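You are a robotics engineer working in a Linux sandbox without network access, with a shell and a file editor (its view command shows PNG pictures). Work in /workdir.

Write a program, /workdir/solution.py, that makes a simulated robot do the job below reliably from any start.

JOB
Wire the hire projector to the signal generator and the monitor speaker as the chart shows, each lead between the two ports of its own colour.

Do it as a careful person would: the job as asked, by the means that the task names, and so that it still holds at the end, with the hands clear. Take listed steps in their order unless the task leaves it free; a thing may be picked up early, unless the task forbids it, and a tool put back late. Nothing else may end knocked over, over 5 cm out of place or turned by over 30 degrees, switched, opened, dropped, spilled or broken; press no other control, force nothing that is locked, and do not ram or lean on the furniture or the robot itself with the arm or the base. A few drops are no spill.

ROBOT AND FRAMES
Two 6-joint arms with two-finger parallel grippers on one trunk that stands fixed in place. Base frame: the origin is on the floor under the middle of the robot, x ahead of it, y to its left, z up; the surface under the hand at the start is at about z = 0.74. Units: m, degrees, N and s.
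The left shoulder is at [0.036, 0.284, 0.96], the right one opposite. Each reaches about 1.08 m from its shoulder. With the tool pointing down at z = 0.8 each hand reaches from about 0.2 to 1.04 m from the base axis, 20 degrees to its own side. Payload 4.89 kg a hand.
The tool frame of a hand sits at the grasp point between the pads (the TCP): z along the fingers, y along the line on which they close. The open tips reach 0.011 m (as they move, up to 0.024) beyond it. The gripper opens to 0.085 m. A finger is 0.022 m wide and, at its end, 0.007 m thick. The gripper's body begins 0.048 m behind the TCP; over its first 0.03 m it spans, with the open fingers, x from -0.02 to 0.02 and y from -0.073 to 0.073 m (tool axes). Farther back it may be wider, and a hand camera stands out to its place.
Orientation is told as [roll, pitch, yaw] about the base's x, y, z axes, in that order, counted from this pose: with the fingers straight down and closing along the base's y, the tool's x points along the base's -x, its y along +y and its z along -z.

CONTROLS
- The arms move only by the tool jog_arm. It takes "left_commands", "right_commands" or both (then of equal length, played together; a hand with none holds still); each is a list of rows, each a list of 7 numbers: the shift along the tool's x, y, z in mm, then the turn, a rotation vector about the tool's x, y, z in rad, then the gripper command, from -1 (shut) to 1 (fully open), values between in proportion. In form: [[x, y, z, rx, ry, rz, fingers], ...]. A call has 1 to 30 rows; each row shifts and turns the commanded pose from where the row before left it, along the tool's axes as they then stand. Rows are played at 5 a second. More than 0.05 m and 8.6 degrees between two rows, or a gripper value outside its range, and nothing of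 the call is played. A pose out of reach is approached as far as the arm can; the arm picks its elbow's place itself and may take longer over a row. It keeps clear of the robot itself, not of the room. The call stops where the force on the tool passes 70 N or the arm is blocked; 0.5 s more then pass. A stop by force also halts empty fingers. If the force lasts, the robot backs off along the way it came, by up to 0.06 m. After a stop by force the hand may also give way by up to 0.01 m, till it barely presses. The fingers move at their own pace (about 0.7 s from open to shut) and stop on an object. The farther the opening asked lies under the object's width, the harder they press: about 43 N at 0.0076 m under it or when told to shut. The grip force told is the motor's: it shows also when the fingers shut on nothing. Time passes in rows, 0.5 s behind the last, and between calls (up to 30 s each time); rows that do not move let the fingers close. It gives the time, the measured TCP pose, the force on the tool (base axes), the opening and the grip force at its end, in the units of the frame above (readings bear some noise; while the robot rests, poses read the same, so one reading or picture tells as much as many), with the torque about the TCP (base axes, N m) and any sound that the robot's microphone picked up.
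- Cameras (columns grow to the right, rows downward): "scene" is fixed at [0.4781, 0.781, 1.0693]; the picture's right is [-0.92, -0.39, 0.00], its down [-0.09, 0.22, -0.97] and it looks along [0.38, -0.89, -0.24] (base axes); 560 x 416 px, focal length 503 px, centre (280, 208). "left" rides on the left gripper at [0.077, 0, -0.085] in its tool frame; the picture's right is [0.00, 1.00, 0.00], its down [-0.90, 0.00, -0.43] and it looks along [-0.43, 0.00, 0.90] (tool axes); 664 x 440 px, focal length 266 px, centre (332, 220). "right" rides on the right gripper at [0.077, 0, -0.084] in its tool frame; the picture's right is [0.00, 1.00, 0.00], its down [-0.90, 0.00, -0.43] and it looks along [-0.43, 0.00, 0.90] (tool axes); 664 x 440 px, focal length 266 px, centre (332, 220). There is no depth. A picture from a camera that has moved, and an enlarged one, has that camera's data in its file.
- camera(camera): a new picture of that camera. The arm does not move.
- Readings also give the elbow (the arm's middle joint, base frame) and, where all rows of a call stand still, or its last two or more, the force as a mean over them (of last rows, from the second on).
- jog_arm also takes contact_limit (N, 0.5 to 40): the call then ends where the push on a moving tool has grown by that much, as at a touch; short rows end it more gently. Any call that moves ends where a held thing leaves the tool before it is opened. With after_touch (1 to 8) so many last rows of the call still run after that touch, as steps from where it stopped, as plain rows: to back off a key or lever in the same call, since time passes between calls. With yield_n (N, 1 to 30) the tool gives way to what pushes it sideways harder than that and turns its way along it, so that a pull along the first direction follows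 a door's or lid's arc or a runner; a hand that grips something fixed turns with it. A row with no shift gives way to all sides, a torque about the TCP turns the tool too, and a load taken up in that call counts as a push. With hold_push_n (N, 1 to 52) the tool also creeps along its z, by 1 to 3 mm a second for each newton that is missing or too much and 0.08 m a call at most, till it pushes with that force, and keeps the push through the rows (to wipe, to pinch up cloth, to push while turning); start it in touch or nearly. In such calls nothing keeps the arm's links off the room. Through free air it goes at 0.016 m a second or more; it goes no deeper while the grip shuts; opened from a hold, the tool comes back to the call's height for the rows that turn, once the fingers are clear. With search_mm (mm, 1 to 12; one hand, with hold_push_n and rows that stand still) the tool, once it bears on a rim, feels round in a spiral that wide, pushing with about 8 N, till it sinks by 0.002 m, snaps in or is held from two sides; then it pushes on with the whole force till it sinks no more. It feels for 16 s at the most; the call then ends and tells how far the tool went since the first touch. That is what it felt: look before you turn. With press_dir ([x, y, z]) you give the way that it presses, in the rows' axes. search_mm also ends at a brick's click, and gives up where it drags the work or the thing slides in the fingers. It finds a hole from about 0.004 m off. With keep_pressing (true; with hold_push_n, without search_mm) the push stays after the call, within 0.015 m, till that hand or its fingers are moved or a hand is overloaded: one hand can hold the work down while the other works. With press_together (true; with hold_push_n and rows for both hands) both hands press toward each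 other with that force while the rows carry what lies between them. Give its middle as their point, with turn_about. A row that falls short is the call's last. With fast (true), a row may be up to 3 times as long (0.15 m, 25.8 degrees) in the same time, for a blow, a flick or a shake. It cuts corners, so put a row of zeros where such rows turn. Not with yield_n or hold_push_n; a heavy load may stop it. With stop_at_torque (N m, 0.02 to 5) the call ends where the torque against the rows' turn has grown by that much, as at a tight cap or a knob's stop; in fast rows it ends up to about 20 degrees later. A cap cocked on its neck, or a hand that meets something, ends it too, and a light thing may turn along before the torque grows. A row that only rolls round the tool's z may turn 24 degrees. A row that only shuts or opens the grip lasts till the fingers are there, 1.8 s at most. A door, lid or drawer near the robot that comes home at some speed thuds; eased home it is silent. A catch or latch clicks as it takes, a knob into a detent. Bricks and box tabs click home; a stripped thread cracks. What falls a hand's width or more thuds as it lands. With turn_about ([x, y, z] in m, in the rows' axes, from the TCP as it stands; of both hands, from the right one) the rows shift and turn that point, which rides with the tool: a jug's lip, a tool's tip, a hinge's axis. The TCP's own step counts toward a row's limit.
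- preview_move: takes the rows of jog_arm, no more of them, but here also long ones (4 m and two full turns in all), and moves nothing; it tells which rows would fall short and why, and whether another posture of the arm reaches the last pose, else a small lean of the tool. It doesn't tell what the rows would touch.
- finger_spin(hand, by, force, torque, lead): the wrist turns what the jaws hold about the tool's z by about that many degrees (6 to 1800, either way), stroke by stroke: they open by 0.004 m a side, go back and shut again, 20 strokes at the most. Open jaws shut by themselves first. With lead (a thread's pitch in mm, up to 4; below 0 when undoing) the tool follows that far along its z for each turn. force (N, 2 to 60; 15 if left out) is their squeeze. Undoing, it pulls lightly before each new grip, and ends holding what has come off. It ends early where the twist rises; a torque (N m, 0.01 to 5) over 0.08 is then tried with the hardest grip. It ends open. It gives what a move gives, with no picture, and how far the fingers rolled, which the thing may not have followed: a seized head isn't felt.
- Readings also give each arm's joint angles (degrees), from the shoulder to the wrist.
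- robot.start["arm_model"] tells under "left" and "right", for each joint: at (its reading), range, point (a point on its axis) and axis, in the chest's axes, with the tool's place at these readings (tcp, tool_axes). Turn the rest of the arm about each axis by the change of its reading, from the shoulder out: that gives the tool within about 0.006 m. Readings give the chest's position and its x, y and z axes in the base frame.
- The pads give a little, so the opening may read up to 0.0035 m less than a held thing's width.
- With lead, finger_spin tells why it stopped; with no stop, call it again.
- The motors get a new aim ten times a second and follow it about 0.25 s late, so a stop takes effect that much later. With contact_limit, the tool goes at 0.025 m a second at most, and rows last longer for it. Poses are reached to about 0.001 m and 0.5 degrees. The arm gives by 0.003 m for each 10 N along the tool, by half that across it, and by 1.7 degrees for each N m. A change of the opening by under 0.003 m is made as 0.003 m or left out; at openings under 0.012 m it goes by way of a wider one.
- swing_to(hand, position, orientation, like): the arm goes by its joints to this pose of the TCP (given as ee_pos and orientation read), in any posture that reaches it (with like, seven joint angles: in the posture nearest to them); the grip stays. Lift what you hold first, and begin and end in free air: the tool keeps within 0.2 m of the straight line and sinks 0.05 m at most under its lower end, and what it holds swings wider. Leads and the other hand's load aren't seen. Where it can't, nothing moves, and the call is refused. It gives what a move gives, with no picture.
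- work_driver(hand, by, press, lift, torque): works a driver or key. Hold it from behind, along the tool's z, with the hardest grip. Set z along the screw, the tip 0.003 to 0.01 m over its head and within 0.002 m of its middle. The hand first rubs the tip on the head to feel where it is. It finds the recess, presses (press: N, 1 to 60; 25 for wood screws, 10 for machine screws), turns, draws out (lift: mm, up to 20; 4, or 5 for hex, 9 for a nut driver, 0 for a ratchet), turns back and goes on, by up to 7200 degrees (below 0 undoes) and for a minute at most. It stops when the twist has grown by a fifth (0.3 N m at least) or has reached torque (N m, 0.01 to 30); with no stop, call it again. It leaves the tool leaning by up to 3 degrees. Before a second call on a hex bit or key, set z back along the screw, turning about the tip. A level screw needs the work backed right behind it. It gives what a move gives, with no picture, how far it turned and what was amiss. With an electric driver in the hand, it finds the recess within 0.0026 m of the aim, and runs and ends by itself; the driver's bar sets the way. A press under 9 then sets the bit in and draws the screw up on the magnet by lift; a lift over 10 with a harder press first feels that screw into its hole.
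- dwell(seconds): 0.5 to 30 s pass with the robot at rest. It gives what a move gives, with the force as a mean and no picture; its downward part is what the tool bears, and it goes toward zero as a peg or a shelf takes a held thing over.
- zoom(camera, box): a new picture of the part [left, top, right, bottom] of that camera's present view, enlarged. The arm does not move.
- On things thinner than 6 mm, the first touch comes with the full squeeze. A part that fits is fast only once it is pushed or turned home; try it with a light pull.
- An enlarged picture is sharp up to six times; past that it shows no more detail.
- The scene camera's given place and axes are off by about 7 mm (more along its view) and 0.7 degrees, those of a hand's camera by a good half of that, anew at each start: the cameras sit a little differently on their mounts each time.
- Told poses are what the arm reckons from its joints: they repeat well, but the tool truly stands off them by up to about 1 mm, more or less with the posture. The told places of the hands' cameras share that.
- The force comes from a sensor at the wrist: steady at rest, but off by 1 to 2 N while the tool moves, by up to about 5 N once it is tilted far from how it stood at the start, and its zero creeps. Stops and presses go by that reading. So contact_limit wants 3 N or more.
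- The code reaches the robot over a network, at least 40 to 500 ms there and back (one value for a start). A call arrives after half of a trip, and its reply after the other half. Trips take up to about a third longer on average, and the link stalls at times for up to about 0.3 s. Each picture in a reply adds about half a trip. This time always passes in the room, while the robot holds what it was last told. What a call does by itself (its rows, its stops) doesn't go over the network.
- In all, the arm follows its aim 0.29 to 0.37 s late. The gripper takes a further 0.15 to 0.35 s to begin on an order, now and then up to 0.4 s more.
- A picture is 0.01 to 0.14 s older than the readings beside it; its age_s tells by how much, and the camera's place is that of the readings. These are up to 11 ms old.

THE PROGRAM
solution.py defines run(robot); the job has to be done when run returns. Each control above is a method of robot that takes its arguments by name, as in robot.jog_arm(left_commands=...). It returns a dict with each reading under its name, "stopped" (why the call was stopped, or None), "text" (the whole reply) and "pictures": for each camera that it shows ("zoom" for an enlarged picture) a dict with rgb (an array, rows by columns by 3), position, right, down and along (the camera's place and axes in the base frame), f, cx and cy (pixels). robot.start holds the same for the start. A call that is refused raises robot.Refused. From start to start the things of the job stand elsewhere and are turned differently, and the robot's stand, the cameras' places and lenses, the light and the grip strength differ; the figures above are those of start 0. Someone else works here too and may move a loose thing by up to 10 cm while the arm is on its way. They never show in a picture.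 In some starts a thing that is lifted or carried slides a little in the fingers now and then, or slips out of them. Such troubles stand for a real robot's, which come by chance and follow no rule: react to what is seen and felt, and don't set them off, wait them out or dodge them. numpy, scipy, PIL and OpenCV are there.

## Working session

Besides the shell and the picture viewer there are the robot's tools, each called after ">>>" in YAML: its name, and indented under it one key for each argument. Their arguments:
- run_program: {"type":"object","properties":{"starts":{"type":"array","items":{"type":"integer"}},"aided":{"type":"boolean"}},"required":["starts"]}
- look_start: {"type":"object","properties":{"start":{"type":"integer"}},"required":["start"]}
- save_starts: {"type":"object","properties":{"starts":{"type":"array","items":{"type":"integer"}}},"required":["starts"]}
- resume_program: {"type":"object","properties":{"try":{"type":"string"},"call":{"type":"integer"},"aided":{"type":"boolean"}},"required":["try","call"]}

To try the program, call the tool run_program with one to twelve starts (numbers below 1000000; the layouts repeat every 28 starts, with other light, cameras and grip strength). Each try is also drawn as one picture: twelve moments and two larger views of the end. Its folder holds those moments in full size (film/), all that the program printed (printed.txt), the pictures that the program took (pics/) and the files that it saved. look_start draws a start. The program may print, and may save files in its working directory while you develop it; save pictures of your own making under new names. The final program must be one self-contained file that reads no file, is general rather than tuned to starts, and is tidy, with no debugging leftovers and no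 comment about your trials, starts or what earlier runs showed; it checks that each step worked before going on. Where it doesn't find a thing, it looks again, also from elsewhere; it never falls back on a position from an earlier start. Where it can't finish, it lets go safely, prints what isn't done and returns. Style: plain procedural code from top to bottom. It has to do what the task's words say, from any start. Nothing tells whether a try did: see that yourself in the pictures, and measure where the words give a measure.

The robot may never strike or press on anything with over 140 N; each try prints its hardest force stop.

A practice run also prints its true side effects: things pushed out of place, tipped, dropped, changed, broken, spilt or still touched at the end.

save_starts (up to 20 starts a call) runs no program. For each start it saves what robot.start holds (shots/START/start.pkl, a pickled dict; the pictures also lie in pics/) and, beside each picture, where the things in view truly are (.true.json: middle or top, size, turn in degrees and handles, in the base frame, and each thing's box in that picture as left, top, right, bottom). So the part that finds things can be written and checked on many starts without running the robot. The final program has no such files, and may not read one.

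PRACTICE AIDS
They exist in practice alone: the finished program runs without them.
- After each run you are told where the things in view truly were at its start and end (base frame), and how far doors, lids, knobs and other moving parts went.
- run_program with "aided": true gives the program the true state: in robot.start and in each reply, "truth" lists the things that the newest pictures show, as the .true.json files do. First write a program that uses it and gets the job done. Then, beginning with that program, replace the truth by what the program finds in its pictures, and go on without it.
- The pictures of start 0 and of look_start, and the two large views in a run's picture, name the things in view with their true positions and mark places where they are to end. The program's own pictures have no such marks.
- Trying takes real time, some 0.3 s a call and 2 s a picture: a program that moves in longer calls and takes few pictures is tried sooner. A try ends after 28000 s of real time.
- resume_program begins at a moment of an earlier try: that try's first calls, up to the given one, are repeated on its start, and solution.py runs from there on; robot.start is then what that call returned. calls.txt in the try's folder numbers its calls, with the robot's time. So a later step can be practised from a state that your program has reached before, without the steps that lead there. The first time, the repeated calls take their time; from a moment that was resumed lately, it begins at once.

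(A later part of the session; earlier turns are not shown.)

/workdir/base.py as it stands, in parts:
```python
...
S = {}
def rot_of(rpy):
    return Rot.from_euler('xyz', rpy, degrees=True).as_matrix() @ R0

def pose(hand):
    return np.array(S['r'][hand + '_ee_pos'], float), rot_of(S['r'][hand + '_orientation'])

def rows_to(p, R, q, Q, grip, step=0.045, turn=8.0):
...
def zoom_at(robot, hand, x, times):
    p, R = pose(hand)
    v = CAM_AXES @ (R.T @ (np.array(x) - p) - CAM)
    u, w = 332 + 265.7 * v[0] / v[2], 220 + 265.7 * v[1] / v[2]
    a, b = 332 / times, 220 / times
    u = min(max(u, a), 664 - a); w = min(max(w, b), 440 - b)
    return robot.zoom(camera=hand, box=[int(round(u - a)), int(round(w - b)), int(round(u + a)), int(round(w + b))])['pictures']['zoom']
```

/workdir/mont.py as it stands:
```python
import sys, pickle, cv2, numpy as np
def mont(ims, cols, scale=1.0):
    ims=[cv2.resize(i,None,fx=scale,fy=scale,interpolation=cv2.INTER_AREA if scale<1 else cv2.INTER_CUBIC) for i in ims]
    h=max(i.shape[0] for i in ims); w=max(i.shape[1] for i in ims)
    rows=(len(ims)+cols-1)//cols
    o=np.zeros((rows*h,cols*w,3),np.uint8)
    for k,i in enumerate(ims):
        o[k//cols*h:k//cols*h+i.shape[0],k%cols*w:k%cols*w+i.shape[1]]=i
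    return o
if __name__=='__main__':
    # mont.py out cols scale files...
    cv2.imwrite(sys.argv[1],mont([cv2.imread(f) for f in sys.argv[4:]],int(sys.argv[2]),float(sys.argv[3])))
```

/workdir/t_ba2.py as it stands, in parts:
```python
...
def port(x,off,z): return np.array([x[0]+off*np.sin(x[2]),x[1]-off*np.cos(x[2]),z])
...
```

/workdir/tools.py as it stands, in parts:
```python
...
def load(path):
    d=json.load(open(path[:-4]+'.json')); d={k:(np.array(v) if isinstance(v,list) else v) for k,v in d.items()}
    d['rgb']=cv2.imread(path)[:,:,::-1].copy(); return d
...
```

View /workdir/v/a.png

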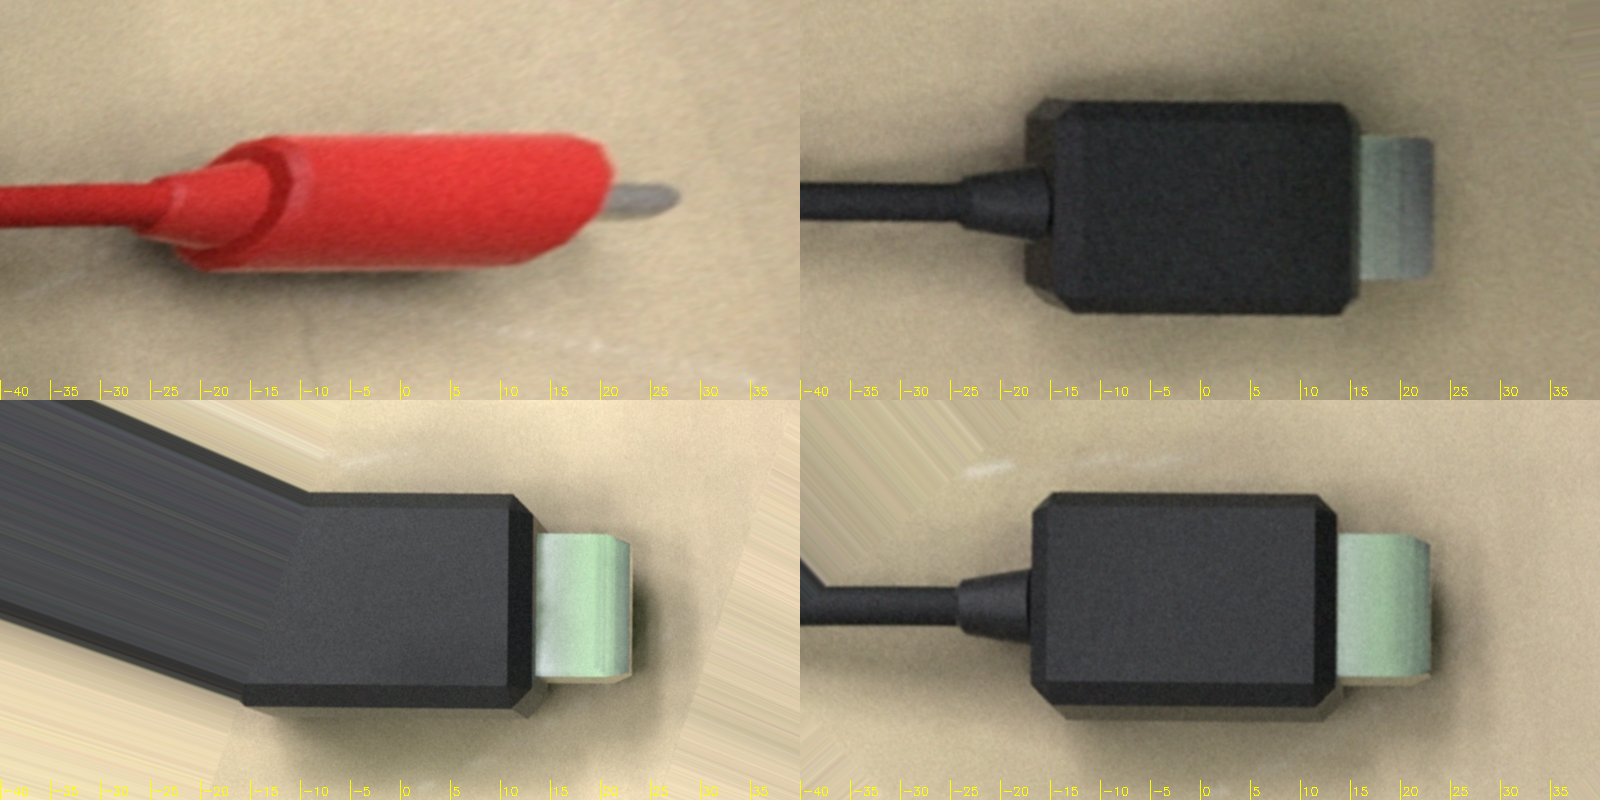

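```bash
cd /workdir; cat >> base.py <<'E'

def say(tag, hand):
    r = S['r']
    extra = [l for l in r['text'].split('\n') if not l.startswith(('left', 'right', 'chest', 'time_s'))]
    print(tag, r[hand + '_ee_pos'], r[hand + '_orientation'], 'F', r[hand + '_force'], 'T', r[hand + '_wrist_torque'], 'gap', r[hand + '_finger_gap'], r[hand + '_gripper_force'], 't', r['time_s'], r['stopped'], extra)

def go(robot, hand, q, R, grip, step=0.045, **kw):
    p, Q = pose(hand)
    rows = rows_to(p, Q, np.array(q, float), R, grip, step)
    for k in range(0, len(rows), 30):
        S['r'] = robot.jog_arm(**{hand + '_commands': rows[k:k + 30]}, **kw)

def still(robot, hand, grip, n=1, **kw):
    S['r'] = robot.jog_arm(**{hand + '_commands': [[0, 0, 0, 0, 0, 0, grip]] * n}, **kw)

def G(w): return w / 0.0425 - 1

def scene_zoom(robot, x, times=6):
    c = robot.start['pictures']['scene']; d = np.array(x) - c['position']
    u, w = c['cx'] + c['f'] * d @ c['right'] / (d @ c['along']), c['cy'] + c['f'] * d @ c['down'] / (d @ c['along'])
    a, b = 280 / times, 208 / times
    u = min(max(u, a), 560 - a); w = min(max(w, b), 416 - b)
    robot.zoom(camera='scene', box=[int(u - a), int(w - b), int(u + a), int(w + b)])
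E
cat base.py > solution.py; cat >> solution.py <<'E'

def do(robot, h, c, yaw, port, pyaw, width, pin, err=(0, 0, 0), search=False):
    T = 15
    a = np.radians(yaw); e = np.array([np.cos(a), np.sin(a), 0]); R = rot_of([0, -T, yaw])
    q = np.array([c[0], c[1], 0.7646]) - e * 0.008
    op = G(width + 0.012)
    go(robot, h, q + [0, 0, 0.06], R, op); go(robot, h, q + [0, 0, 0.005], R, op); say('hover', h)
    go(robot, h, q - [0, 0, 0.004], R, op, step=0.002, contact_limit=3); say('touch', h)
    go(robot, h, pose(h)[0] + [0, 0, 0.001], R, op); say('up', h)
    still(robot, h, -1); say('shut', h)
    p0 = pose(h)[0]
    zoom_at(robot, h, q + e * 0.01 - [0, 0, 0.018], 4)
    go(robot, h, p0 + [0, 0, 0.06], R, -1); say('lift', h)
    a = np.radians(pyaw); n = np.array([np.cos(a), np.sin(a), 0]); R = rot_of([0, -T, pyaw])
    home = np.array([port[0], port[1], p0[2] + 0.036]) - n * 0.022 + err
    go(robot, h, home - n * 0.06 + [0, 0, 0.024], R, -1)
    go(robot, h, home - n * (pin + 0.006), R, -1); go(robot, h, home - n * (pin + 0.006), R, -1); say('pre', h); print('home', home)
    zoom_at(robot, h, home - [0.005, 0, 0.018], 4); scene_zoom(robot, home - [0, 0, 0.018])
    go(robot, h, home, R, -1, step=0.002, contact_limit=4); say('in', h)
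    d = [float(v) for v in R.T @ n]
    if search:
        still(robot, h, -1, 2, hold_push_n=25, press_dir=d, search_mm=4); say('search', h)
    else:
        for f in (10, 20, 30):
            still(robot, h, -1, 5, hold_push_n=f, press_dir=d); say('push%d' % f, h)
    zoom_at(robot, h, home - [-0.005, 0, 0.018], 4); scene_zoom(robot, home - [0, 0, 0.018])
    still(robot, h, G(width + 0.008)); say('open', h)
    go(robot, h, pose(h)[0] - R[:, 2] * 0.06, R, G(width + 0.008)); say('away', h)
    scene_zoom(robot, home - [0, 0, 0.018]); scene_zoom(robot, home - [0.08, 0, 0.04], 1.6)

def run(robot):
    S['r'] = robot.start
    go(robot, 'right', [0.6, -0.45, 1.0], rot_of([0, 0, 0]), 1)
    do(robot, 'left', (0.768, 0.291), -21, (0.8781, 0.258), -2.3, 0.012, 0.012)
    do(robot, 'left', (0.814, 0.197), -11, (0.8753, 0.186), -2.3, 0.021, 0.009, search=True)
    print(robot.preview_move(left_commands=[[0, -500, 0, 0, 0, 0, 1]])['text'])
E
```

```text
(no output)
```

>>> run_program:
  starts: [1]

```text
start 1: the program ran to its end; ended at 45 s after 44 calls; force stops 0; side effects: none; picture: runs/007_start1/film.png
truly, at the start (base frame, m): green lead middle [0.714, 0.051, 0.743]; green plug middle [0.833, 0.037, 0.746], turned -111.0 degrees; green plug middle [0.812, -0.019, 0.746], turned -111.0 degrees; blue lead middle [0.649, 0.305, 0.743]; blue plug middle [0.768, 0.291, 0.746], turned -111.0 degrees; blue plug middle [0.747, 0.235, 0.746], turned -111.0 degrees; red lead middle [0.684, -0.092, 0.743]; red plug middle [0.803, -0.107, 0.746], turned -112.0 degrees; red plug middle [0.781, -0.163, 0.746], turned -112.0 degrees; black lead middle [0.696, 0.19, 0.743]; black plug middle [0.814, 0.197, 0.746], turned -101.0 degrees; black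 plug middle [0.802, 0.138, 0.746], turned -101.0 degrees; white lead middle [0.705, -0.281, 0.744]; white plug middle [0.819, -0.249, 0.746], turned -92.0 degrees; white plug middle [0.817, -0.309, 0.746], turned -92.0 degrees; orange lead middle [0.631, -0.282, 0.743]
truly, at the end (base frame, m): green lead middle [0.714, 0.051, 0.743]; green plug middle [0.833, 0.037, 0.746], turned -111.0 degrees; green plug middle [0.812, -0.019, 0.746], turned -111.0 degrees; blue lead middle [0.729, 0.287, 0.753]; blue plug middle [0.863, 0.259, 0.781], turned -92.0 degrees; blue plug middle [0.774, 0.191, 0.746], turned -126.0 degrees; red lead middle [0.684, -0.092, 0.743]; red plug middle [0.803, -0.107, 0.746], turned -112.0 degrees; red plug middle [0.781, -0.163, 0.746], turned -112.0 degrees; black lead middle [0.728, 0.199, 0.755]; black plug middle [0.86, 0.187, 0.783], turned -93.0 degrees; black plug middle [0.802, 0.138, 0.746], turned -101.0 degrees; white lead middle [0.705, -0.281, 0.744]; white plug middle [0.819, -0.249, 0.746], turned -92.0 degrees; white plug middle [0.817, -0.309, 0.746], turned -92.0 degrees; orange lead middle [0.631, -0.282, 0.743]
2 0.0 t 23.2 None []
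away [0.8486, 0.2592, 0.8615] [-0.2, -16.9, -2.1] F [0.3, -0.9, -0.4] T [0.11, 0.04, 0.01] gap 0.02 0.2 t 24.4 None []
hover [0.8055, 0.1981, 0.77] [-0.2, -15.1, -11.1] F [0.5, -0.7, 0.1] T [0.09, 0.07, 0.03] gap 0.0328 0.1 t 26.7 None []
touch [0.8055, 0.1983, 0.7654] [-0.2, -15.1, -11.1] F [0.5, -0.8, 0.4] T [0.12, 0.02, 0.04] gap 0.0328 0.0 t 28.2 stopped in row 5 (left hand): the force on the tool changed by as much as was asked; the commanded pose now lies on the row's line, as far along as the tool got ["stopped in row 5 (left hand): the force on the tool changed by as much as was asked; the commanded pose now lies on the row's line, as far along as the tool got"]
up [0.8057, 0.1982, 0.7662] [0.2, -14.7, -11.1] F [0.2, -0.7, -0.2] T [0.1, 0.01, 0.02] gap 0.0328 0.1 t 29.0 None []
shut [0.8056, 0.1981, 0.7664] [0.1, -14.7, -11.1] F [0.5, -0.8, -0.1] T [0.09, 0.04, 0.04] gap 0.0208 35.9 t 30.3 None []
lift [0.8056, 0.1983, 0.8259] [-0.2, -15.1, -10.6] F [0.3, -0.3, -0.6] T [0.04, 0.02, 0.01] gap 0.0208 35.8 t 31.4 None []
pre [0.838, 0.188, 0.8024] [0.1, -15.2, -2.4] F [-0.1, -0.7, -0.5] T [0.09, -0.03, 0.04] gap 0.0208 35.7 t 34.5 None []
home [0.85331772 0.1868829  0.8024    ]
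in [0.8448, 0.187, 0.802] [0.1, -15.2, -2.3] F [0.1, 0.3, -0.5] T [0.06, 0.05, 0.06] gap 0.0208 35.6 t 36.3 stopped in row 5 (left hand): the force on the tool changed by as much as was asked; the commanded pose now lies on the row's line, as far along as the tool got ["stopped in row 5 (left hand): the force on the tool changed by as much as was asked; the commanded pose now lies on the row's line, as far along as the tool got"]
search [0.8544, 0.1873, 0.8047] [0.3, -8.3, -2.6] F [-0.7, 0.4, -0.6] T [0.02, 0.0, 0.0] gap 0.0208 36.0 t 42.5 stopped in row 2 (left hand): it sank and bears again, or is held from two sides; the commanded pose is now the measured one ['the left tool went since the first touch: [0.0093, 0.0003, 0.0022]', 'stopped in row 2 (left hand): it sank and bears again, or is held from two sides; the commanded pose is now the measured one']
open [0.8546, 0.1875, 0.8039] [0.3, -8.3, -2.6] F [0.2, -0.7, 0.1] T [0.11, 0.04, 0.01] gap 0.0288 0.0 t 43.9 None []
away [0.8392, 0.1884, 0.8613] [0.0, -14.9, -2.5] F [0.3, -0.5, -1.1] T [0.09, 0.01, 0.03] gap 0.0288 0.0 t 44.9 None []
left hand would fall short: row 1 (row 1: joint 3 at its end (1 is at the shoulder); short by 0.138 m and 0.0 degrees; no clear posture reaches the last pose from here)
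```

```bash
cd /workdir; head -15 runs/007_start1/printed.txt | cut -c1-230; python3 mont.py v/a.png 4 0.72 runs/007_start1/pics/*zoom.png
```

```text
hover [0.7616, 0.2935, 0.7698] [0.2, -15.2, -21.0] F [0.6, -1.0, 0.1] T [0.15, 0.09, 0.04] gap 0.0244 0.0 t 5.6 None []
touch [0.7608, 0.2947, 0.7659] [0.2, -15.2, -21.0] F [0.3, -0.6, 0.1] T [0.09, 0.03, 0.02] gap 0.0244 0.1 t 7.0 stopped in row 4 (left hand): the force on the tool changed by as much as was asked; the commanded pose now lies on th
up [0.7608, 0.2946, 0.7669] [-0.2, -14.9, -20.8] F [0.3, -1.0, -0.5] T [0.13, 0.02, 0.02] gap 0.0244 0.0 t 7.8 None []
shut [0.7608, 0.2945, 0.767] [-0.2, -14.9, -20.8] F [0.2, -1.3, -0.4] T [0.16, 0.01, 0.02] gap 0.0124 35.6 t 9.3 None []
lift [0.7605, 0.2944, 0.8272] [0.2, -15.1, -21.5] F [0.1, -0.4, -1.0] T [0.04, -0.03, -0.02] gap 0.0124 35.5 t 10.4 None []
pre [0.8389, 0.2595, 0.8026] [0.0, -14.9, -2.5] F [0.0, -0.8, -0.6] T [0.11, 0.01, 0.01] gap 0.0124 35.9 t 13.6 None []
home [0.85611772 0.2588829  0.803     ]
in [0.8491, 0.2597, 0.8026] [0.1, -15.2, -2.2] F [2.4, -0.3, -0.8] T [0.08, -0.07, 0.01] gap 0.0124 36.1 t 15.8 stopped in row 7 (left hand): the force on the tool changed by as much as was asked; the commanded pose now lies on th
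push10 [0.8523, 0.2594, 0.8031] [0.3, -14.6, -2.1] F [-8.4, 2.8, 1.6] T [0.09, 0.12, 0.1] gap 0.0124 36.1 t 17.5 None []
push20 [0.8543, 0.2593, 0.8028] [0.3, -14.0, -2.1] F [-17.6, 3.9, 1.1] T [0.15, 0.27, 0.15] gap 0.0124 35.7 t 19.1 None []
push30 [0.8582, 0.2589, 0.8039] [0.3, -13.5, -2.3] F [-25.2, 3.3, 4.2] T [0.18, 0.53, 0.04] gap 0.0124 35.6 t 20.8 None []
open [0.8582, 0.2589, 0.8039] [0.3, -13.4, -2.3] F [-0.1, -0.4, 0.3] T [0.04, -0.01, -0.01] gap 0.02 0.0 t 23.2 None []
away [0.8486, 0.2592, 0.8615] [-0.2, -16.9, -2.1] F [0.3, -0.9, -0.4] T [0.11, 0.04, 0.01] gap 0.02 0.2 t 24.4 None []
hover [0.8055, 0.1981, 0.77] [-0.2, -15.1, -11.1] F [0.5, -0.7, 0.1] T [0.09, 0.07, 0.03] gap 0.0328 0.1 t 26.7 None []
touch [0.8055, 0.1983, 0.7654] [-0.2, -15.1, -11.1] F [0.5, -0.8, 0.4] T [0.12, 0.02, 0.04] gap 0.0328 0.0 t 28.2 stopped in row 5 (left hand): the force on the tool changed by as much as was asked; the commanded pose now lies on 
```

View /workdir/v/a.png

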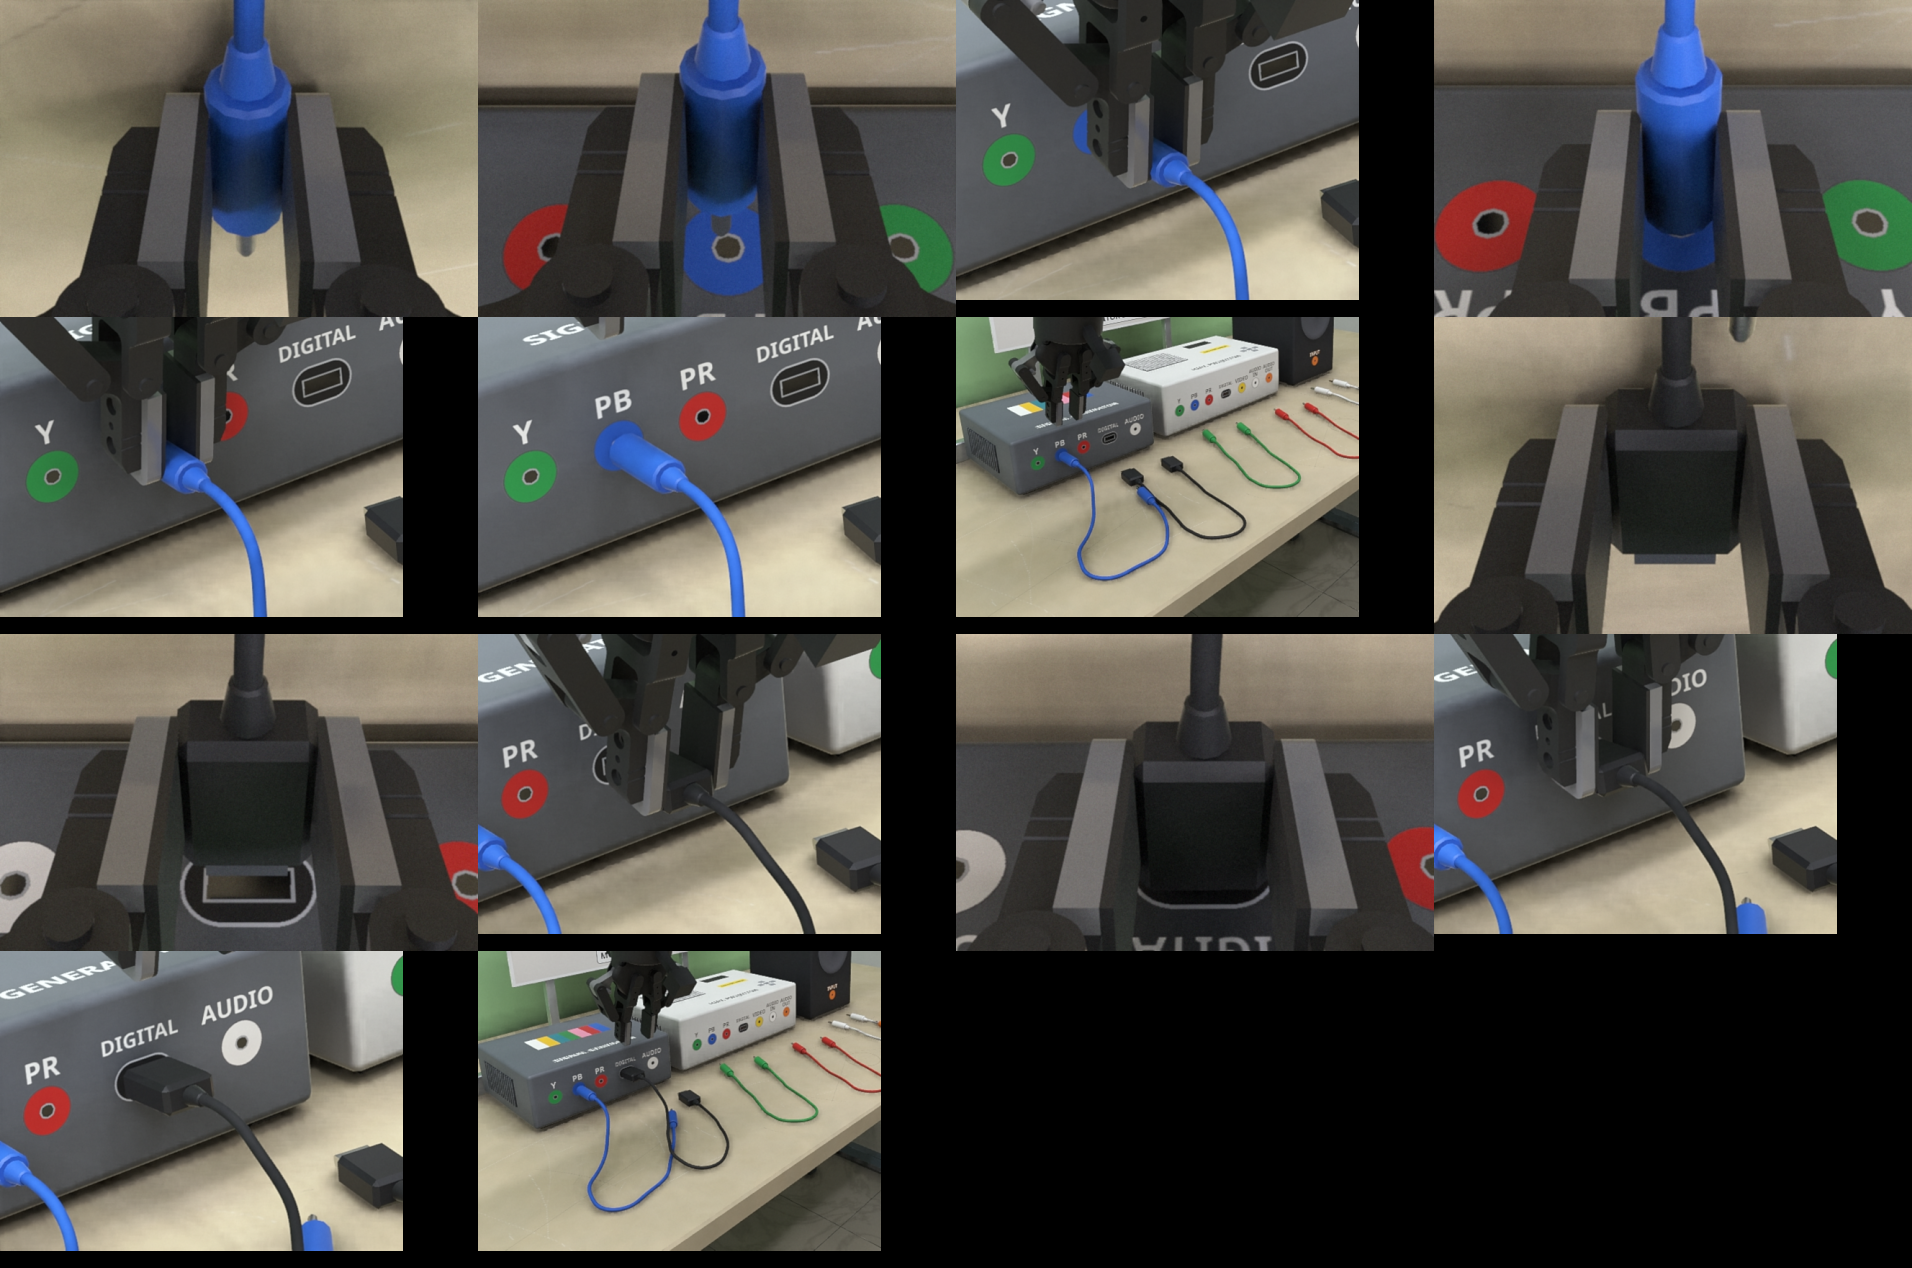

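```bash
cd /workdir; mkdir -p src; cat > src/10_head.py <<'E'
"""Wire the projector to the signal generator and the speaker, each lead between the ports of its colour.

The hand cameras find the ports and are calibrated on them. Then each plug is found on the table,
gripped from above, carried to its port, pushed home and checked.
"""
import cv2
import numpy as np
from scipy.optimize import least_squares
from scipy.spatial.transform import Rotation

# The equipment, in m. Ports are listed by their distance from the panel's first port, to the right.
PANELS = {
    'generator': {'green': 0.0, 'blue': 0.032, 'red': 0.064, 'black': 0.104, 'white': 0.147},
    'projector': {'green': 0.0, 'blue': 0.032, 'red': 0.064, 'black': 0.104, 'yellow': 0.144,
                  'white': 0.180, 'orange': 0.218},
    'speaker': {'orange': 0.0},
}
# Each case: its left and right end along the panel, its depth and its height.
CASES = {'generator': (-0.028, 0.178, 0.14, 0.08), 'projector': (-0.029, 0.247, 0.15, 0.097),
         'speaker': (-0.07, 0.07, 0.14, 0.19)}
LEADS = {'green': ('generator', 'projector'), 'blue': ('generator', 'projector'),
         'black': ('generator', 'projector'), 'red': ('generator', 'projector'),
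         'white': ('generator', 'projector'), 'orange': ('projector', 'speaker')}
HUES = {'green': (85, 175), 'blue': (200, 260), 'red': (-25, 11), 'orange': (11, 36), 'yellow': (36, 65)}
PORT_HEIGHT = 0.042
PLUG_RADIUS = 0.006
PLUG_HALF_LENGTH = 0.015

# The robot.
TABLE_Z = 0.74
SIDE = {'left': 1, 'right': -1}
OPEN = 0.085
UP = np.array([0.0, 0.0, 1.0])

state = {}


class Trouble(Exception):
    """A step did not work; the message says what was seen or felt."""


E
cat > src/20_motion.py <<'E'
# ---------------------------------------------------------------- moving

def unit(v):
    return v / np.linalg.norm(v)


def heading(yaw):
    return np.array([np.cos(yaw), np.sin(yaw), 0.0])


def tool_axes(yaw, tilt, roll=0.0):
    """Tool axes with the fingers tilted from straight down toward the heading yaw (rad)."""
    return Rotation.from_euler('xyz', [roll, -tilt, yaw]).as_matrix() @ np.diag([-1.0, 1.0, -1.0])


def pose(hand):
    roll, pitch, yaw = np.radians(state['reply'][hand + '_orientation'])
    return np.array(state['reply'][hand + '_ee_pos']), tool_axes(yaw, -pitch, roll)


def reading(hand, name):
    return np.array(state['reply'][hand + '_' + name])


def play(robot, hand, rows, **options):
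    """Play rows of shifts and turns with the hand's present opening; tell why they stopped, if they did."""
    fingers = float(np.clip(2 * state[hand]['opening'] / OPEN - 1, -1, 1))
    rows = [[float(v) for v in row] + [fingers] for row in rows]
    for first in range(0, len(rows), 30):
        state['reply'] = robot.jog_arm(**{hand + '_commands': rows[first:first + 30]}, **options)
        if state['reply']['stopped']:
            return state['reply']['stopped']
    return None


def travel(robot, hand, path, step=0.045, **options):
    """Go in straight lines through a list of (position, axes)."""
    position, axes = pose(hand)
    rows = []
    for goal, goal_axes in path:
        turn = Rotation.from_matrix(axes.T @ goal_axes).as_rotvec()
        count = int(max(np.linalg.norm(goal - position) / step, np.linalg.norm(turn) / 0.14)) + 1
        for k in range(count):
            now = axes @ Rotation.from_rotvec(turn * k / count).as_matrix()
            rows.append(np.r_[now.T @ (goal - position) * 1000, turn] / count)
        position, axes = goal, goal_axes
    return play(robot, hand, rows, **options)


def move(robot, hand, position, axes=None, **options):
    return travel(robot, hand, [(position, pose(hand)[1] if axes is None else axes)], **options)


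def set_opening(robot, hand, opening):
    state[hand]['opening'] = opening
    play(robot, hand, [np.zeros(6)])


def spare_reach(hand, position, axes):
    """How much farther the arm could stretch with its tool at this pose."""
    points = np.array(state['arm_model'][hand]['point'])
    shoulder = points[0] + state['reply']['chest position']
    offset = np.linalg.norm(points[5] - points[4])
    wrist = position - axes[:, 2] * np.linalg.norm(state['arm_model'][hand]['tcp'] - points[6]) \
        - axes[:, 2] * 0.1 - shoulder
    pan = np.arctan2(wrist[1], wrist[0]) + SIDE[hand] * np.arcsin(min(offset / np.hypot(*wrist[:2]), 1))
    across = np.cross(UP, heading(pan))
    joint = wrist - np.linalg.norm(points[6] - points[5]) * 0.707 * unit(np.cross(axes[:, 2], across))
    return 0.817 - np.hypot(joint @ heading(pan), joint[2])


def park(robot, hand):
    """Lift the hand and take it to its own side."""
    position, axes = pose(hand)
    rest = np.array([0.55, SIDE[hand] * 0.5, TABLE_Z + 0.3])
    if np.linalg.norm(position - rest) > 0.01:
        above = np.array([min(position[0], 0.78), position[1], max(position[2], TABLE_Z + 0.2)])
        travel(robot, hand, [(above, axes), (rest, tool_axes(0, 0))])


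E
cat > src/30_camera.py <<'E'
# ---------------------------------------------------------------- cameras

def corrected(raw, error):
    """A picture with the camera's mounting error (shift and turn, in its own axes) taken out."""
    axes = np.array([raw['right'], raw['down'], raw['along']])
    return {'rgb': raw['rgb'], 'f': raw['f'], 'centre': np.array([raw['cx'], raw['cy']]), 'raw': raw,
            'position': raw['position'] + axes.T @ error[:3],
            'axes': Rotation.from_rotvec(error[3:]).as_matrix() @ axes}


def project(view, points):
    local = (points - view['position']) @ view['axes'].T
    return view['centre'] + view['f'] * local[..., :2] / np.maximum(local[..., 2:], 0.01)


def on_plane(view, pixels, point, normal):
    """Where the lines of sight through these pixels meet a plane."""
    rays = ((pixels - view['centre']) / view['f']) @ view['axes'][:2] + view['axes'][2]
    return view['position'] + rays * ((point - view['position']) @ normal / (rays @ normal))[..., None]


def in_picture(view, points, margin=0):
    pixels = project(view, points)
    return np.all((pixels > margin) & (pixels < np.array(view['rgb'].shape[1::-1]) - margin), axis=-1)


def sample(view, image, points):
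    """The values of an image of this view at a two-dimensional array of points."""
    pixels = (project(view, points) - 0.5).astype(np.float32)
    return cv2.remap(image, pixels[..., 0], pixels[..., 1], cv2.INTER_LINEAR, borderMode=cv2.BORDER_REPLICATE)


def camera_at(hand, position, axes):
    """The hand's camera as it would stand with the tool at this pose."""
    lens = state[hand]['lens']
    right, down, along = lens['axes'] @ axes.T
    raw = dict(lens['raw'], position=position + axes @ lens['position'], right=right, down=down, along=along)
    return corrected(raw, state[hand]['error'])


def facing(hand, target, axes, distance):
    """The tool position from which the camera has the target in the middle of its picture."""
    view = camera_at(hand, np.zeros(3), axes)
    return target - view['axes'][2] * distance - view['position']


def look(robot, hand, target=None, times=1):
    """Take a picture with the hand's camera, enlarged around a point if one is given."""
    if target is None:
        return corrected(robot.camera(camera=hand)['pictures'][hand], state[hand]['error'])
    view = camera_at(hand, *pose(hand))
    half = view['centre'] / times
    middle = np.clip(project(view, target), half, 2 * view['centre'] - half)
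    box = [int(round(v)) for v in np.r_[middle - half, middle + half]]
    return corrected(robot.zoom(camera=hand, box=box)['pictures']['zoom'], state[hand]['error'])


def blur(image, sigma):
    return cv2.GaussianBlur(image.astype(np.float32), (0, 0), sigma)


def ramp(value, low, high):
    return np.clip((value - low) / (high - low), 0, 1)


def hue_offset(hue, colour):
    """How many degrees a hue lies outside the colour's range; below zero inside it."""
    low, high = HUES[colour]
    return np.abs((hue - (low + high) / 2 + 180) % 360 - 180) - (high - low) / 2


E
cat > src/40_ports.py <<'E'
# ---------------------------------------------------------------- finding the ports

def panel_point(panel, distance, height):
    x, y, yaw = panel
    return np.array([x + distance * np.sin(yaw), y - distance * np.cos(yaw), height])


def port(hand, device, colour):
    """A port's middle and the direction into it, as this hand has measured them."""
    panel = state[hand]['panels'][device]
    return panel_point(panel, PANELS[device][colour], state[hand]['port_z']), heading(panel[2])


def coloured_discs(view):
    """Upright coloured discs of a port's size at a port's height, as (colour, middle)."""
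    hue, saturation, value = cv2.split(cv2.cvtColor(blur(view['rgb'], 0.6) / 255, cv2.COLOR_RGB2HSV))
    found = []
    for colour in HUES:
        for least in (0.3, 0.45, 0.6, 0.72):
            mask = (hue_offset(hue, colour) < 0) & (saturation > least) & (value > 0.06)
            for outline in cv2.findContours(mask.astype(np.uint8), cv2.RETR_EXTERNAL, cv2.CHAIN_APPROX_NONE)[0]:
                pixels = outline[:, 0] + 0.5
                if len(pixels) < 12:
                    continue
                middle = on_plane(view, pixels.mean(0), UP * (TABLE_Z + PORT_HEIGHT), UP)
                if not 0.1 < middle[0] - view['position'][0] < 0.6:
                    continue
                rim = on_plane(view, pixels, middle, heading(0))
                radii = np.linalg.norm(rim - rim.mean(0), axis=1)
                known = any(c == colour and np.linalg.norm(m - middle) < 0.01 for c, m in found)
                if 0.0068 < radii.mean() < 0.0115 and radii.std() < 0.0014 and not known:
                    found.append((colour, middle))
    return found


def rough_panels(view):
    """Sort the discs into panels: for each device seen, the middles of its ports by colour."""
    discs = coloured_discs(view)
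    panels = {}
    for device in ('projector', 'generator', 'speaker'):
        ports, best = PANELS[device], {}
        for colour, middle in discs:
            if colour not in ports:
                continue
            row = {}
            for other, place in discs:
                gap = ports.get(other, 9) - ports[colour]
                if (abs(place[1] - middle[1] + gap) < 0.005 + 0.08 * abs(gap)
                        and abs(place[0] - middle[0]) < 0.006 + 0.2 * abs(gap)):
                    row[other] = place
            if device == 'speaker':
                end = panels.get('projector', {}).get('yellow')
                fits = end is not None and middle[1] < end[1] - 0.14 and abs(middle[0] - end[0]) < 0.11
            else:
                fits = len(row) >= 3 and ('yellow' in row) == (device == 'projector')
                fits = fits and (device == 'projector' or 'projector' in panels)
            if fits and len(row) > len(best):
                best = row
        if best:
            panels[device] = best
            discs = [(c, m) for c, m in discs if m is not best.get(c)]
    return panels


def find_hole(view, middle, inward, colour, reach):
    """Match a port's opening near where it is expected; give its middle, or None if it doesn't show."""
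    if not in_picture(view, middle, 15):
        return None
    cell, across = 0.0002, np.cross(UP, inward)
    half = np.array([50, 25] if colour == 'black' else [24, 24])
    spread = int(reach / cell)
    wide, high = np.meshgrid(*[np.arange(-n, n + 1) * cell for n in half])
    if colour == 'black':
        pattern = np.exp(-(np.maximum(np.abs(wide) - 0.0081, np.abs(high) - 0.0033) / 0.0005) ** 2)
    else:
        pattern = ramp(np.hypot(wide, high), 0.0019, 0.0025)
    wide, high = np.meshgrid(*[np.arange(-n, n + 1) * cell for n in half + spread])
    rgb = view['rgb'].astype(np.float32)
    patch = np.log(sample(view, rgb, middle + wide[..., None] * across + high[..., None] * UP).max(2) + 10)
    match = cv2.matchTemplate(blur(patch, 1.5) - blur(patch, 8), blur(pattern, 1.5) - blur(pattern, 8),
                              cv2.TM_CCOEFF_NORMED)
    i, j = np.array(np.unravel_index(match[1:-1, 1:-1].argmax(), match[1:-1, 1:-1].shape)) + 1
    if match[i, j] < (0.5 if colour == 'black' else 0.7):
        return None
    shift = [k - spread + np.clip((a - c) / min(2 * (a - 2 * b + c), -1e-9), -1, 1)
             for k, (a, b, c) in ((j, match[i, j - 1:j + 2]), (i, match[i - 1:i + 2, j]))]
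    hole = middle + cell * (shift[0] * across + shift[1] * UP)
    if colour in HUES:
        ring = hole + 0.0045 * np.array([[UP, -UP, across, -across]])
        hue = cv2.cvtColor(sample(view, rgb, ring) / 255, cv2.COLOR_RGB2HSV)[0, :, 0]
        if np.median(hue_offset(hue, colour)) > 15:
            return None
    return hole


def sight_ports(hand, view, reach):
    """All ports that show in a picture, as (picture, device, colour, pixel, weight)."""
    sightings = []
    for device in state[hand]['panels']:
        for colour in PANELS[device]:
            hole = find_hole(view, *port(hand, device, colour), colour, reach)
            if hole is not None:
                sightings.append((view['raw'], device, colour, project(view, hole), 1.0))
    return sightings


def adjust(hand, sightings):
    """Fit the camera's mounting error and the panels' places to all sightings; give the median misfit."""
    devices = list(state[hand]['panels'])
    start = np.r_[state[hand]['error'], state[hand]['port_z'], np.ravel(list(state[hand]['panels'].values()))]
    pictures = {id(raw): raw for raw, *_ in sightings}

    def misfits(x):
        views = {key: corrected(raw, x[:6]) for key, raw in pictures.items()}
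        panels = dict(zip(devices, x[7:].reshape(-1, 3)))
        parts = [x[:6] / [0.05, 0.05, 0.08, 0.08, 0.08, 0.08], x[9::3] / 0.5, (x[6:] - start[6:])]
        for raw, device, colour, pixel, weight in sightings:
            view, point = views[id(raw)], panel_point(panels[device], PANELS[device][colour], x[6])
            scale = 1000 * (point - view['position']) @ view['axes'][2] / view['f']
            parts.append((project(view, point) - pixel) * scale * weight)
        return np.concatenate(parts)

    fit = least_squares(misfits, start, x_scale=0.01, loss='soft_l1', f_scale=0.2)
    state[hand].update(error=fit.x[:6], port_z=fit.x[6], panels=dict(zip(devices, fit.x[7:].reshape(-1, 3))))
    return np.median(np.abs(fit.fun[-2 * len(sightings):])) / 1000


def locate_panels(robot, hand):
    """Look along the row of devices until this hand's two are seen; give the rough sightings."""
    wanted = ('generator', 'projector') if hand == 'left' else ('projector', 'speaker')
    for x, y, z in ((0.7, 0.13, 0.18), (0.68, 0.25, 0.2), (0.68, 0.02, 0.2), (0.62, 0.13, 0.24), (0.74, 0.18, 0.15)):
        move(robot, hand, np.array([x, SIDE[hand] * y, TABLE_Z + z]), tool_axes(0, 0.56))
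        view = look(robot, hand)
        panels = rough_panels(view)
        if all(device in panels for device in wanted):
            break
    else:
        raise Trouble('the %s hand does not see the ports of the %s and the %s' % (hand, *wanted))
    sightings, state[hand]['panels'] = [], {}
    for device, ports in panels.items():
        first = np.mean([middle[:2] + [0, PANELS[device][c]] for c, middle in ports.items()], axis=0)
        state[hand]['panels'][device] = np.r_[first, 0.0]
        sightings += [(view['raw'], device, c, project(view, middle), 0.2) for c, middle in ports.items()]
    return sightings


def survey(robot, hand):
    """Measure the ports from several sides, which also calibrates the hand's camera."""
    sightings = locate_panels(robot, hand)
    adjust(hand, sightings)
    near = ('projector', 'blue') if hand == 'left' else ('projector', 'black')
    far = ('generator', 'red') if hand == 'left' else ('speaker', 'orange')
    plan = [(near, 0, 35, 0.2), (near, 35, 20, 0.2), (near, 0, 0, 0.22), (near, -35, 20, 0.2),
            (far, -25, 25, 0.22), (far, 25, 25, 0.22), (far, 0, 20, 0.19)]
    for number, (target, yaw, tilt, distance) in enumerate(plan):
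        axes = tool_axes(*np.radians([yaw, tilt]))
        middle = port(hand, *target)[0]
        move(robot, hand, facing(hand, middle, axes, distance), axes)
        sightings += sight_ports(hand, look(robot, hand, middle, 2), 0.012 if number < 2 or number == 4 else 0.007)
        misfit = adjust(hand, sightings)
    if misfit > 0.0005 or len(sightings) < 25:
        raise Trouble('the pictures of the %s hand do not agree on the ports' % hand)
    debug('survey', hand, len(sightings), misfit * 1000, state[hand]['error'] * 1000, state[hand]['port_z'], state[hand]['panels'])


def prepare(robot):
    state.update(reply=robot.start, arm_model=robot.start['arm_model'])
    for hand in SIDE:
        raw, (position, axes) = robot.start['pictures'][hand], pose(hand)
        lens = {'raw': raw, 'position': axes.T @ (raw['position'] - position),
                'axes': np.array([raw['right'], raw['down'], raw['along']]) @ axes}
        state[hand] = {'lens': lens, 'error': np.zeros(6), 'opening': OPEN, 'port_z': TABLE_Z + PORT_HEIGHT}


E
cat > src/dbg.py <<'E'
np.set_printoptions(precision=4, suppress=True, linewidth=200, legacy='1.25')
LOG = []


def debug(*words):
    text = ' '.join('%.4g' % w if isinstance(w, float) else str(w) for w in words)
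    LOG.append('[%.0f] %s' % (state['reply']['time_s'], text))
    open('log.txt', 'a').write(LOG[-1] + '\n')


def say(tag, hand):
    r = state['reply']
    extra = [l[:110] for l in r['text'].split('\n') if not l.startswith(('left', 'right', 'chest', 'time_s'))]
    debug(tag, r[hand + '_ee_pos'], r[hand + '_orientation'], 'F', r[hand + '_force'], 'gap', r[hand + '_finger_gap'], extra or '')


E
python3 - <<'E'
import pickle,numpy as np
np.set_printoptions(precision=4,suppress=True)
st=pickle.load(open('/workdir/shots/0/start.pkl','rb'))
for h in ['left','right']:
    P=np.array(st['arm_model'][h]['point']);A=np.array(st['arm_model'][h]['axis'])
    print(h,[np.linalg.norm(P[i+1]-P[i]).round(4) for i in range(6)], np.linalg.norm(st['arm_model'][h]['tcp']-P[6]))
    n=A[1]; f=lambda v:np.linalg.norm(v-n*(v@n))
    print(f(P[3]-P[1]),f(P[4]-P[3]),(P[5]-P[0])@n, f(P[6]-P[5]), (P[6]-P[5]))
E
```

```text
left [np.float64(0.138), np.float64(0.0), np.float64(0.4448), np.float64(0.3919), np.float64(0.127), np.float64(0.1414)] 0.1421
0.42502241762826515 0.3919206423317325 -0.1340514 0.1414480679730087 [ 0.0986 -0.0169 -0.1   ]
right [np.float64(0.138), np.float64(0.0), np.float64(0.4447), np.float64(0.392), np.float64(0.127), np.float64(0.1414)] 0.14210003518648404
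0.4250122538377266 0.39202619786860443 0.13401296999999998 0.14140985217175275 [ 0.0993 -0.0125 -0.0999]
```

```bash
cd /workdir; python3 - <<'E'
import re
s=open('src/20_motion.py').read()
a=s.index('def spare_reach'); b=s.index('def park')
s=s[:a]+'''def spare_reach(hand, position, axes):
    """How much farther the arm could stretch with its tool at this pose."""
    shoulder = np.add(state['reply']['chest position'], state['arm_model'][hand]['point'][0])
    wrist = position - axes[:, 2] * WRIST_TO_TCP - shoulder
    pan = np.arctan2(wrist[1], wrist[0]) + SIDE[hand] * np.arcsin(min(WRIST_OFFSET / np.hypot(*wrist[:2]), 1))
    joint = wrist - WRIST_LINK * unit(np.cross(axes[:, 2], np.cross(UP, heading(pan))))
    return ARM_LENGTH - np.hypot(joint @ heading(pan), joint[2])


'''+s[b:]
open('src/20_motion.py','w').write(s)
s=open('src/10_head.py').read()
s=s.replace("OPEN = 0.085\n","ARM_LENGTH, WRIST_OFFSET, WRIST_LINK, WRIST_TO_TCP = 0.817, 0.134, 0.1, 0.242\nOPEN = 0.085\n")
open('src/10_head.py','w').write(s)
E
cat > src/exp1.py <<'E'
def grab(robot, h, c, yaw, width):
    e = heading(np.radians(yaw)); R = tool_axes(np.radians(yaw), np.radians(15))
    q = np.array([c[0], c[1], 0.7646]) - e * 0.008
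    state[h]['opening'] = width + 0.012
    travel(robot, h, [(q + UP * 0.1, R), (q + UP * 0.005, R)])
    move(robot, h, q - UP * 0.004, step=0.002, contact_limit=3); say('touch', h)
    move(robot, h, pose(h)[0] + UP * 0.0008)
    set_opening(robot, h, 0); say('shut', h)
    p0 = pose(h)[0]
    look(robot, h, p0 + e * 0.01 - UP * 0.018, 4)
    move(robot, h, p0 + UP * 0.06)
    return p0[2]

def run(robot):
    prepare(robot)
    park(robot, 'right')
    survey(robot, 'left')
    h = 'left'
    for c, yaw, colour, width, pin in [((0.81, 0.225), -20, 'black', 0.021, 0.009), ((0.785, 0.133), 12, 'green', 0.012, 0.012)]:
        z = grab(robot, h, c, yaw, width)
        P, n = port(h, 'generator', colour); R = tool_axes(np.arctan2(n[1], n[0]), np.radians(15))
        home = np.r_[P[:2], z + 0.036] - n * 0.022
        d = [float(v) for v in R.T @ n]
        debug('home', home)
        move(robot, h, home - n * 0.06 + UP * 0.024, R)
        for err in [(0, 0.002), (0, -0.002), (0.002, 0), (0, 0.0035), (0, -0.0035)]:
            o = np.array([0, *err])
            move(robot, h, home + o - n * (pin + 0.005), R); move(robot, h, home + o - n * (pin + 0.005), R)
            debug('err', err, (pose(h)[0] - home) * 1000)
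            move(robot, h, home + o, R, step=0.002, contact_limit=5); debug('  in', (pose(h)[0] - home) * 1000, reading(h, 'force'), reading(h, 'orientation'))
            if abs(err[1]) > 0.003:
                look(robot, h, home - UP * 0.018, 4)
                play(robot, h, [np.zeros(6)] * 2, hold_push_n=8, press_dir=d, search_mm=5); say('search', h); debug('    ', (pose(h)[0] - home) * 1000)
                look(robot, h, home - UP * 0.018, 4)
            move(robot, h, pose(h)[0] - n * 0.015)
        move(robot, h, home - n * (pin + 0.005), R); move(robot, h, home - n * (pin + 0.005), R)
        look(robot, h, home - UP * 0.018, 4)
        move(robot, h, home, R, step=0.002, contact_limit=4)
        for k in range(26):
            play(robot, h, [np.r_[np.array(d) * 0.8, 0, 0, 0]])
            debug('  step', np.round((pose(h)[0] - home) * 1000, 1), reading(h, 'force'), reading(h, 'orientation')[1], state['reply'].get('sound', ''))
            if reading(h, 'force')[0] < -48: break
        look(robot, h, home - UP * 0.018, 4)
        set_opening(robot, h, width + 0.008)
        move(robot, h, pose(h)[0] - R[:, 2] * 0.08)
        look(robot, h, P, 6)
E
cat src/10_head.py src/dbg.py src/[2-4]0_*.py src/exp1.py > solution.py
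```

```text
(no output)
```

>>> run_program:
  starts: [25]

```text
start 25: the program ran to its end; ended at 223 s after 151 calls; force stops 0; side effects: none; picture: runs/008_start25/film.png
truly, at the start (base frame, m): green lead middle [0.678, 0.078, 0.743]; green plug middle [0.785, 0.133, 0.746], turned -78.0 degrees; green plug middle [0.798, 0.074, 0.746], turned -78.0 degrees; blue lead middle [0.698, 0.368, 0.745]; blue plug middle [0.797, 0.409, 0.746], turned 119.0 degrees; blue plug middle [0.817, 0.36, 0.746], turned 82.0 degrees; red lead middle [0.711, -0.027, 0.743]; red plug middle [0.83, -0.014, 0.746], turned -98.0 degrees; red plug middle [0.822, -0.073, 0.746], turned -98.0 degrees; black lead middle [0.703, 0.276, 0.745]; black plug middle [0.81, 0.225, 0.746], turned 70.0 degrees; black plug middle [0.765, 0.194, 0.746], turned 28.0 degrees; white lead middle [0.691, -0.141, 0.743]; white plug middle [0.81, -0.149, 0.746], turned -109.0 degrees; white plug middle [0.791, -0.206, 0.746], turned -109.0 degrees; orange lead middle [0.703, -0.362, 0.743]
truly, at the end (base frame, m): green lead middle [0.747, 0.286, 0.755]; green plug middle [0.862, 0.401, 0.782], turned -87.0 degrees; green plug middle [0.792, 0.11, 0.746], turned -153.0 degrees; blue lead middle [0.698, 0.369, 0.745]; blue plug middle [0.797, 0.409, 0.746], turned 119.0 degrees; blue plug middle [0.817, 0.36, 0.746], turned 82.0 degrees; red lead middle [0.711, -0.027, 0.743]; red plug middle [0.83, -0.014, 0.746], turned -98.0 degrees; red plug middle [0.822, -0.073, 0.746], turned -98.0 degrees; black lead middle [0.746, 0.297, 0.754]; black plug middle [0.863, 0.297, 0.782], turned 92.0 degrees; black plug middle [0.77, 0.191, 0.746], turned 8.0 degrees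; white lead middle [0.691, -0.141, 0.743]; white plug middle [0.81, -0.149, 0.746], turned -109.0 degrees; white plug middle [0.791, -0.206, 0.746], turned -109.0 degrees; orange lead middle [0.703, -0.362, 0.743]
```

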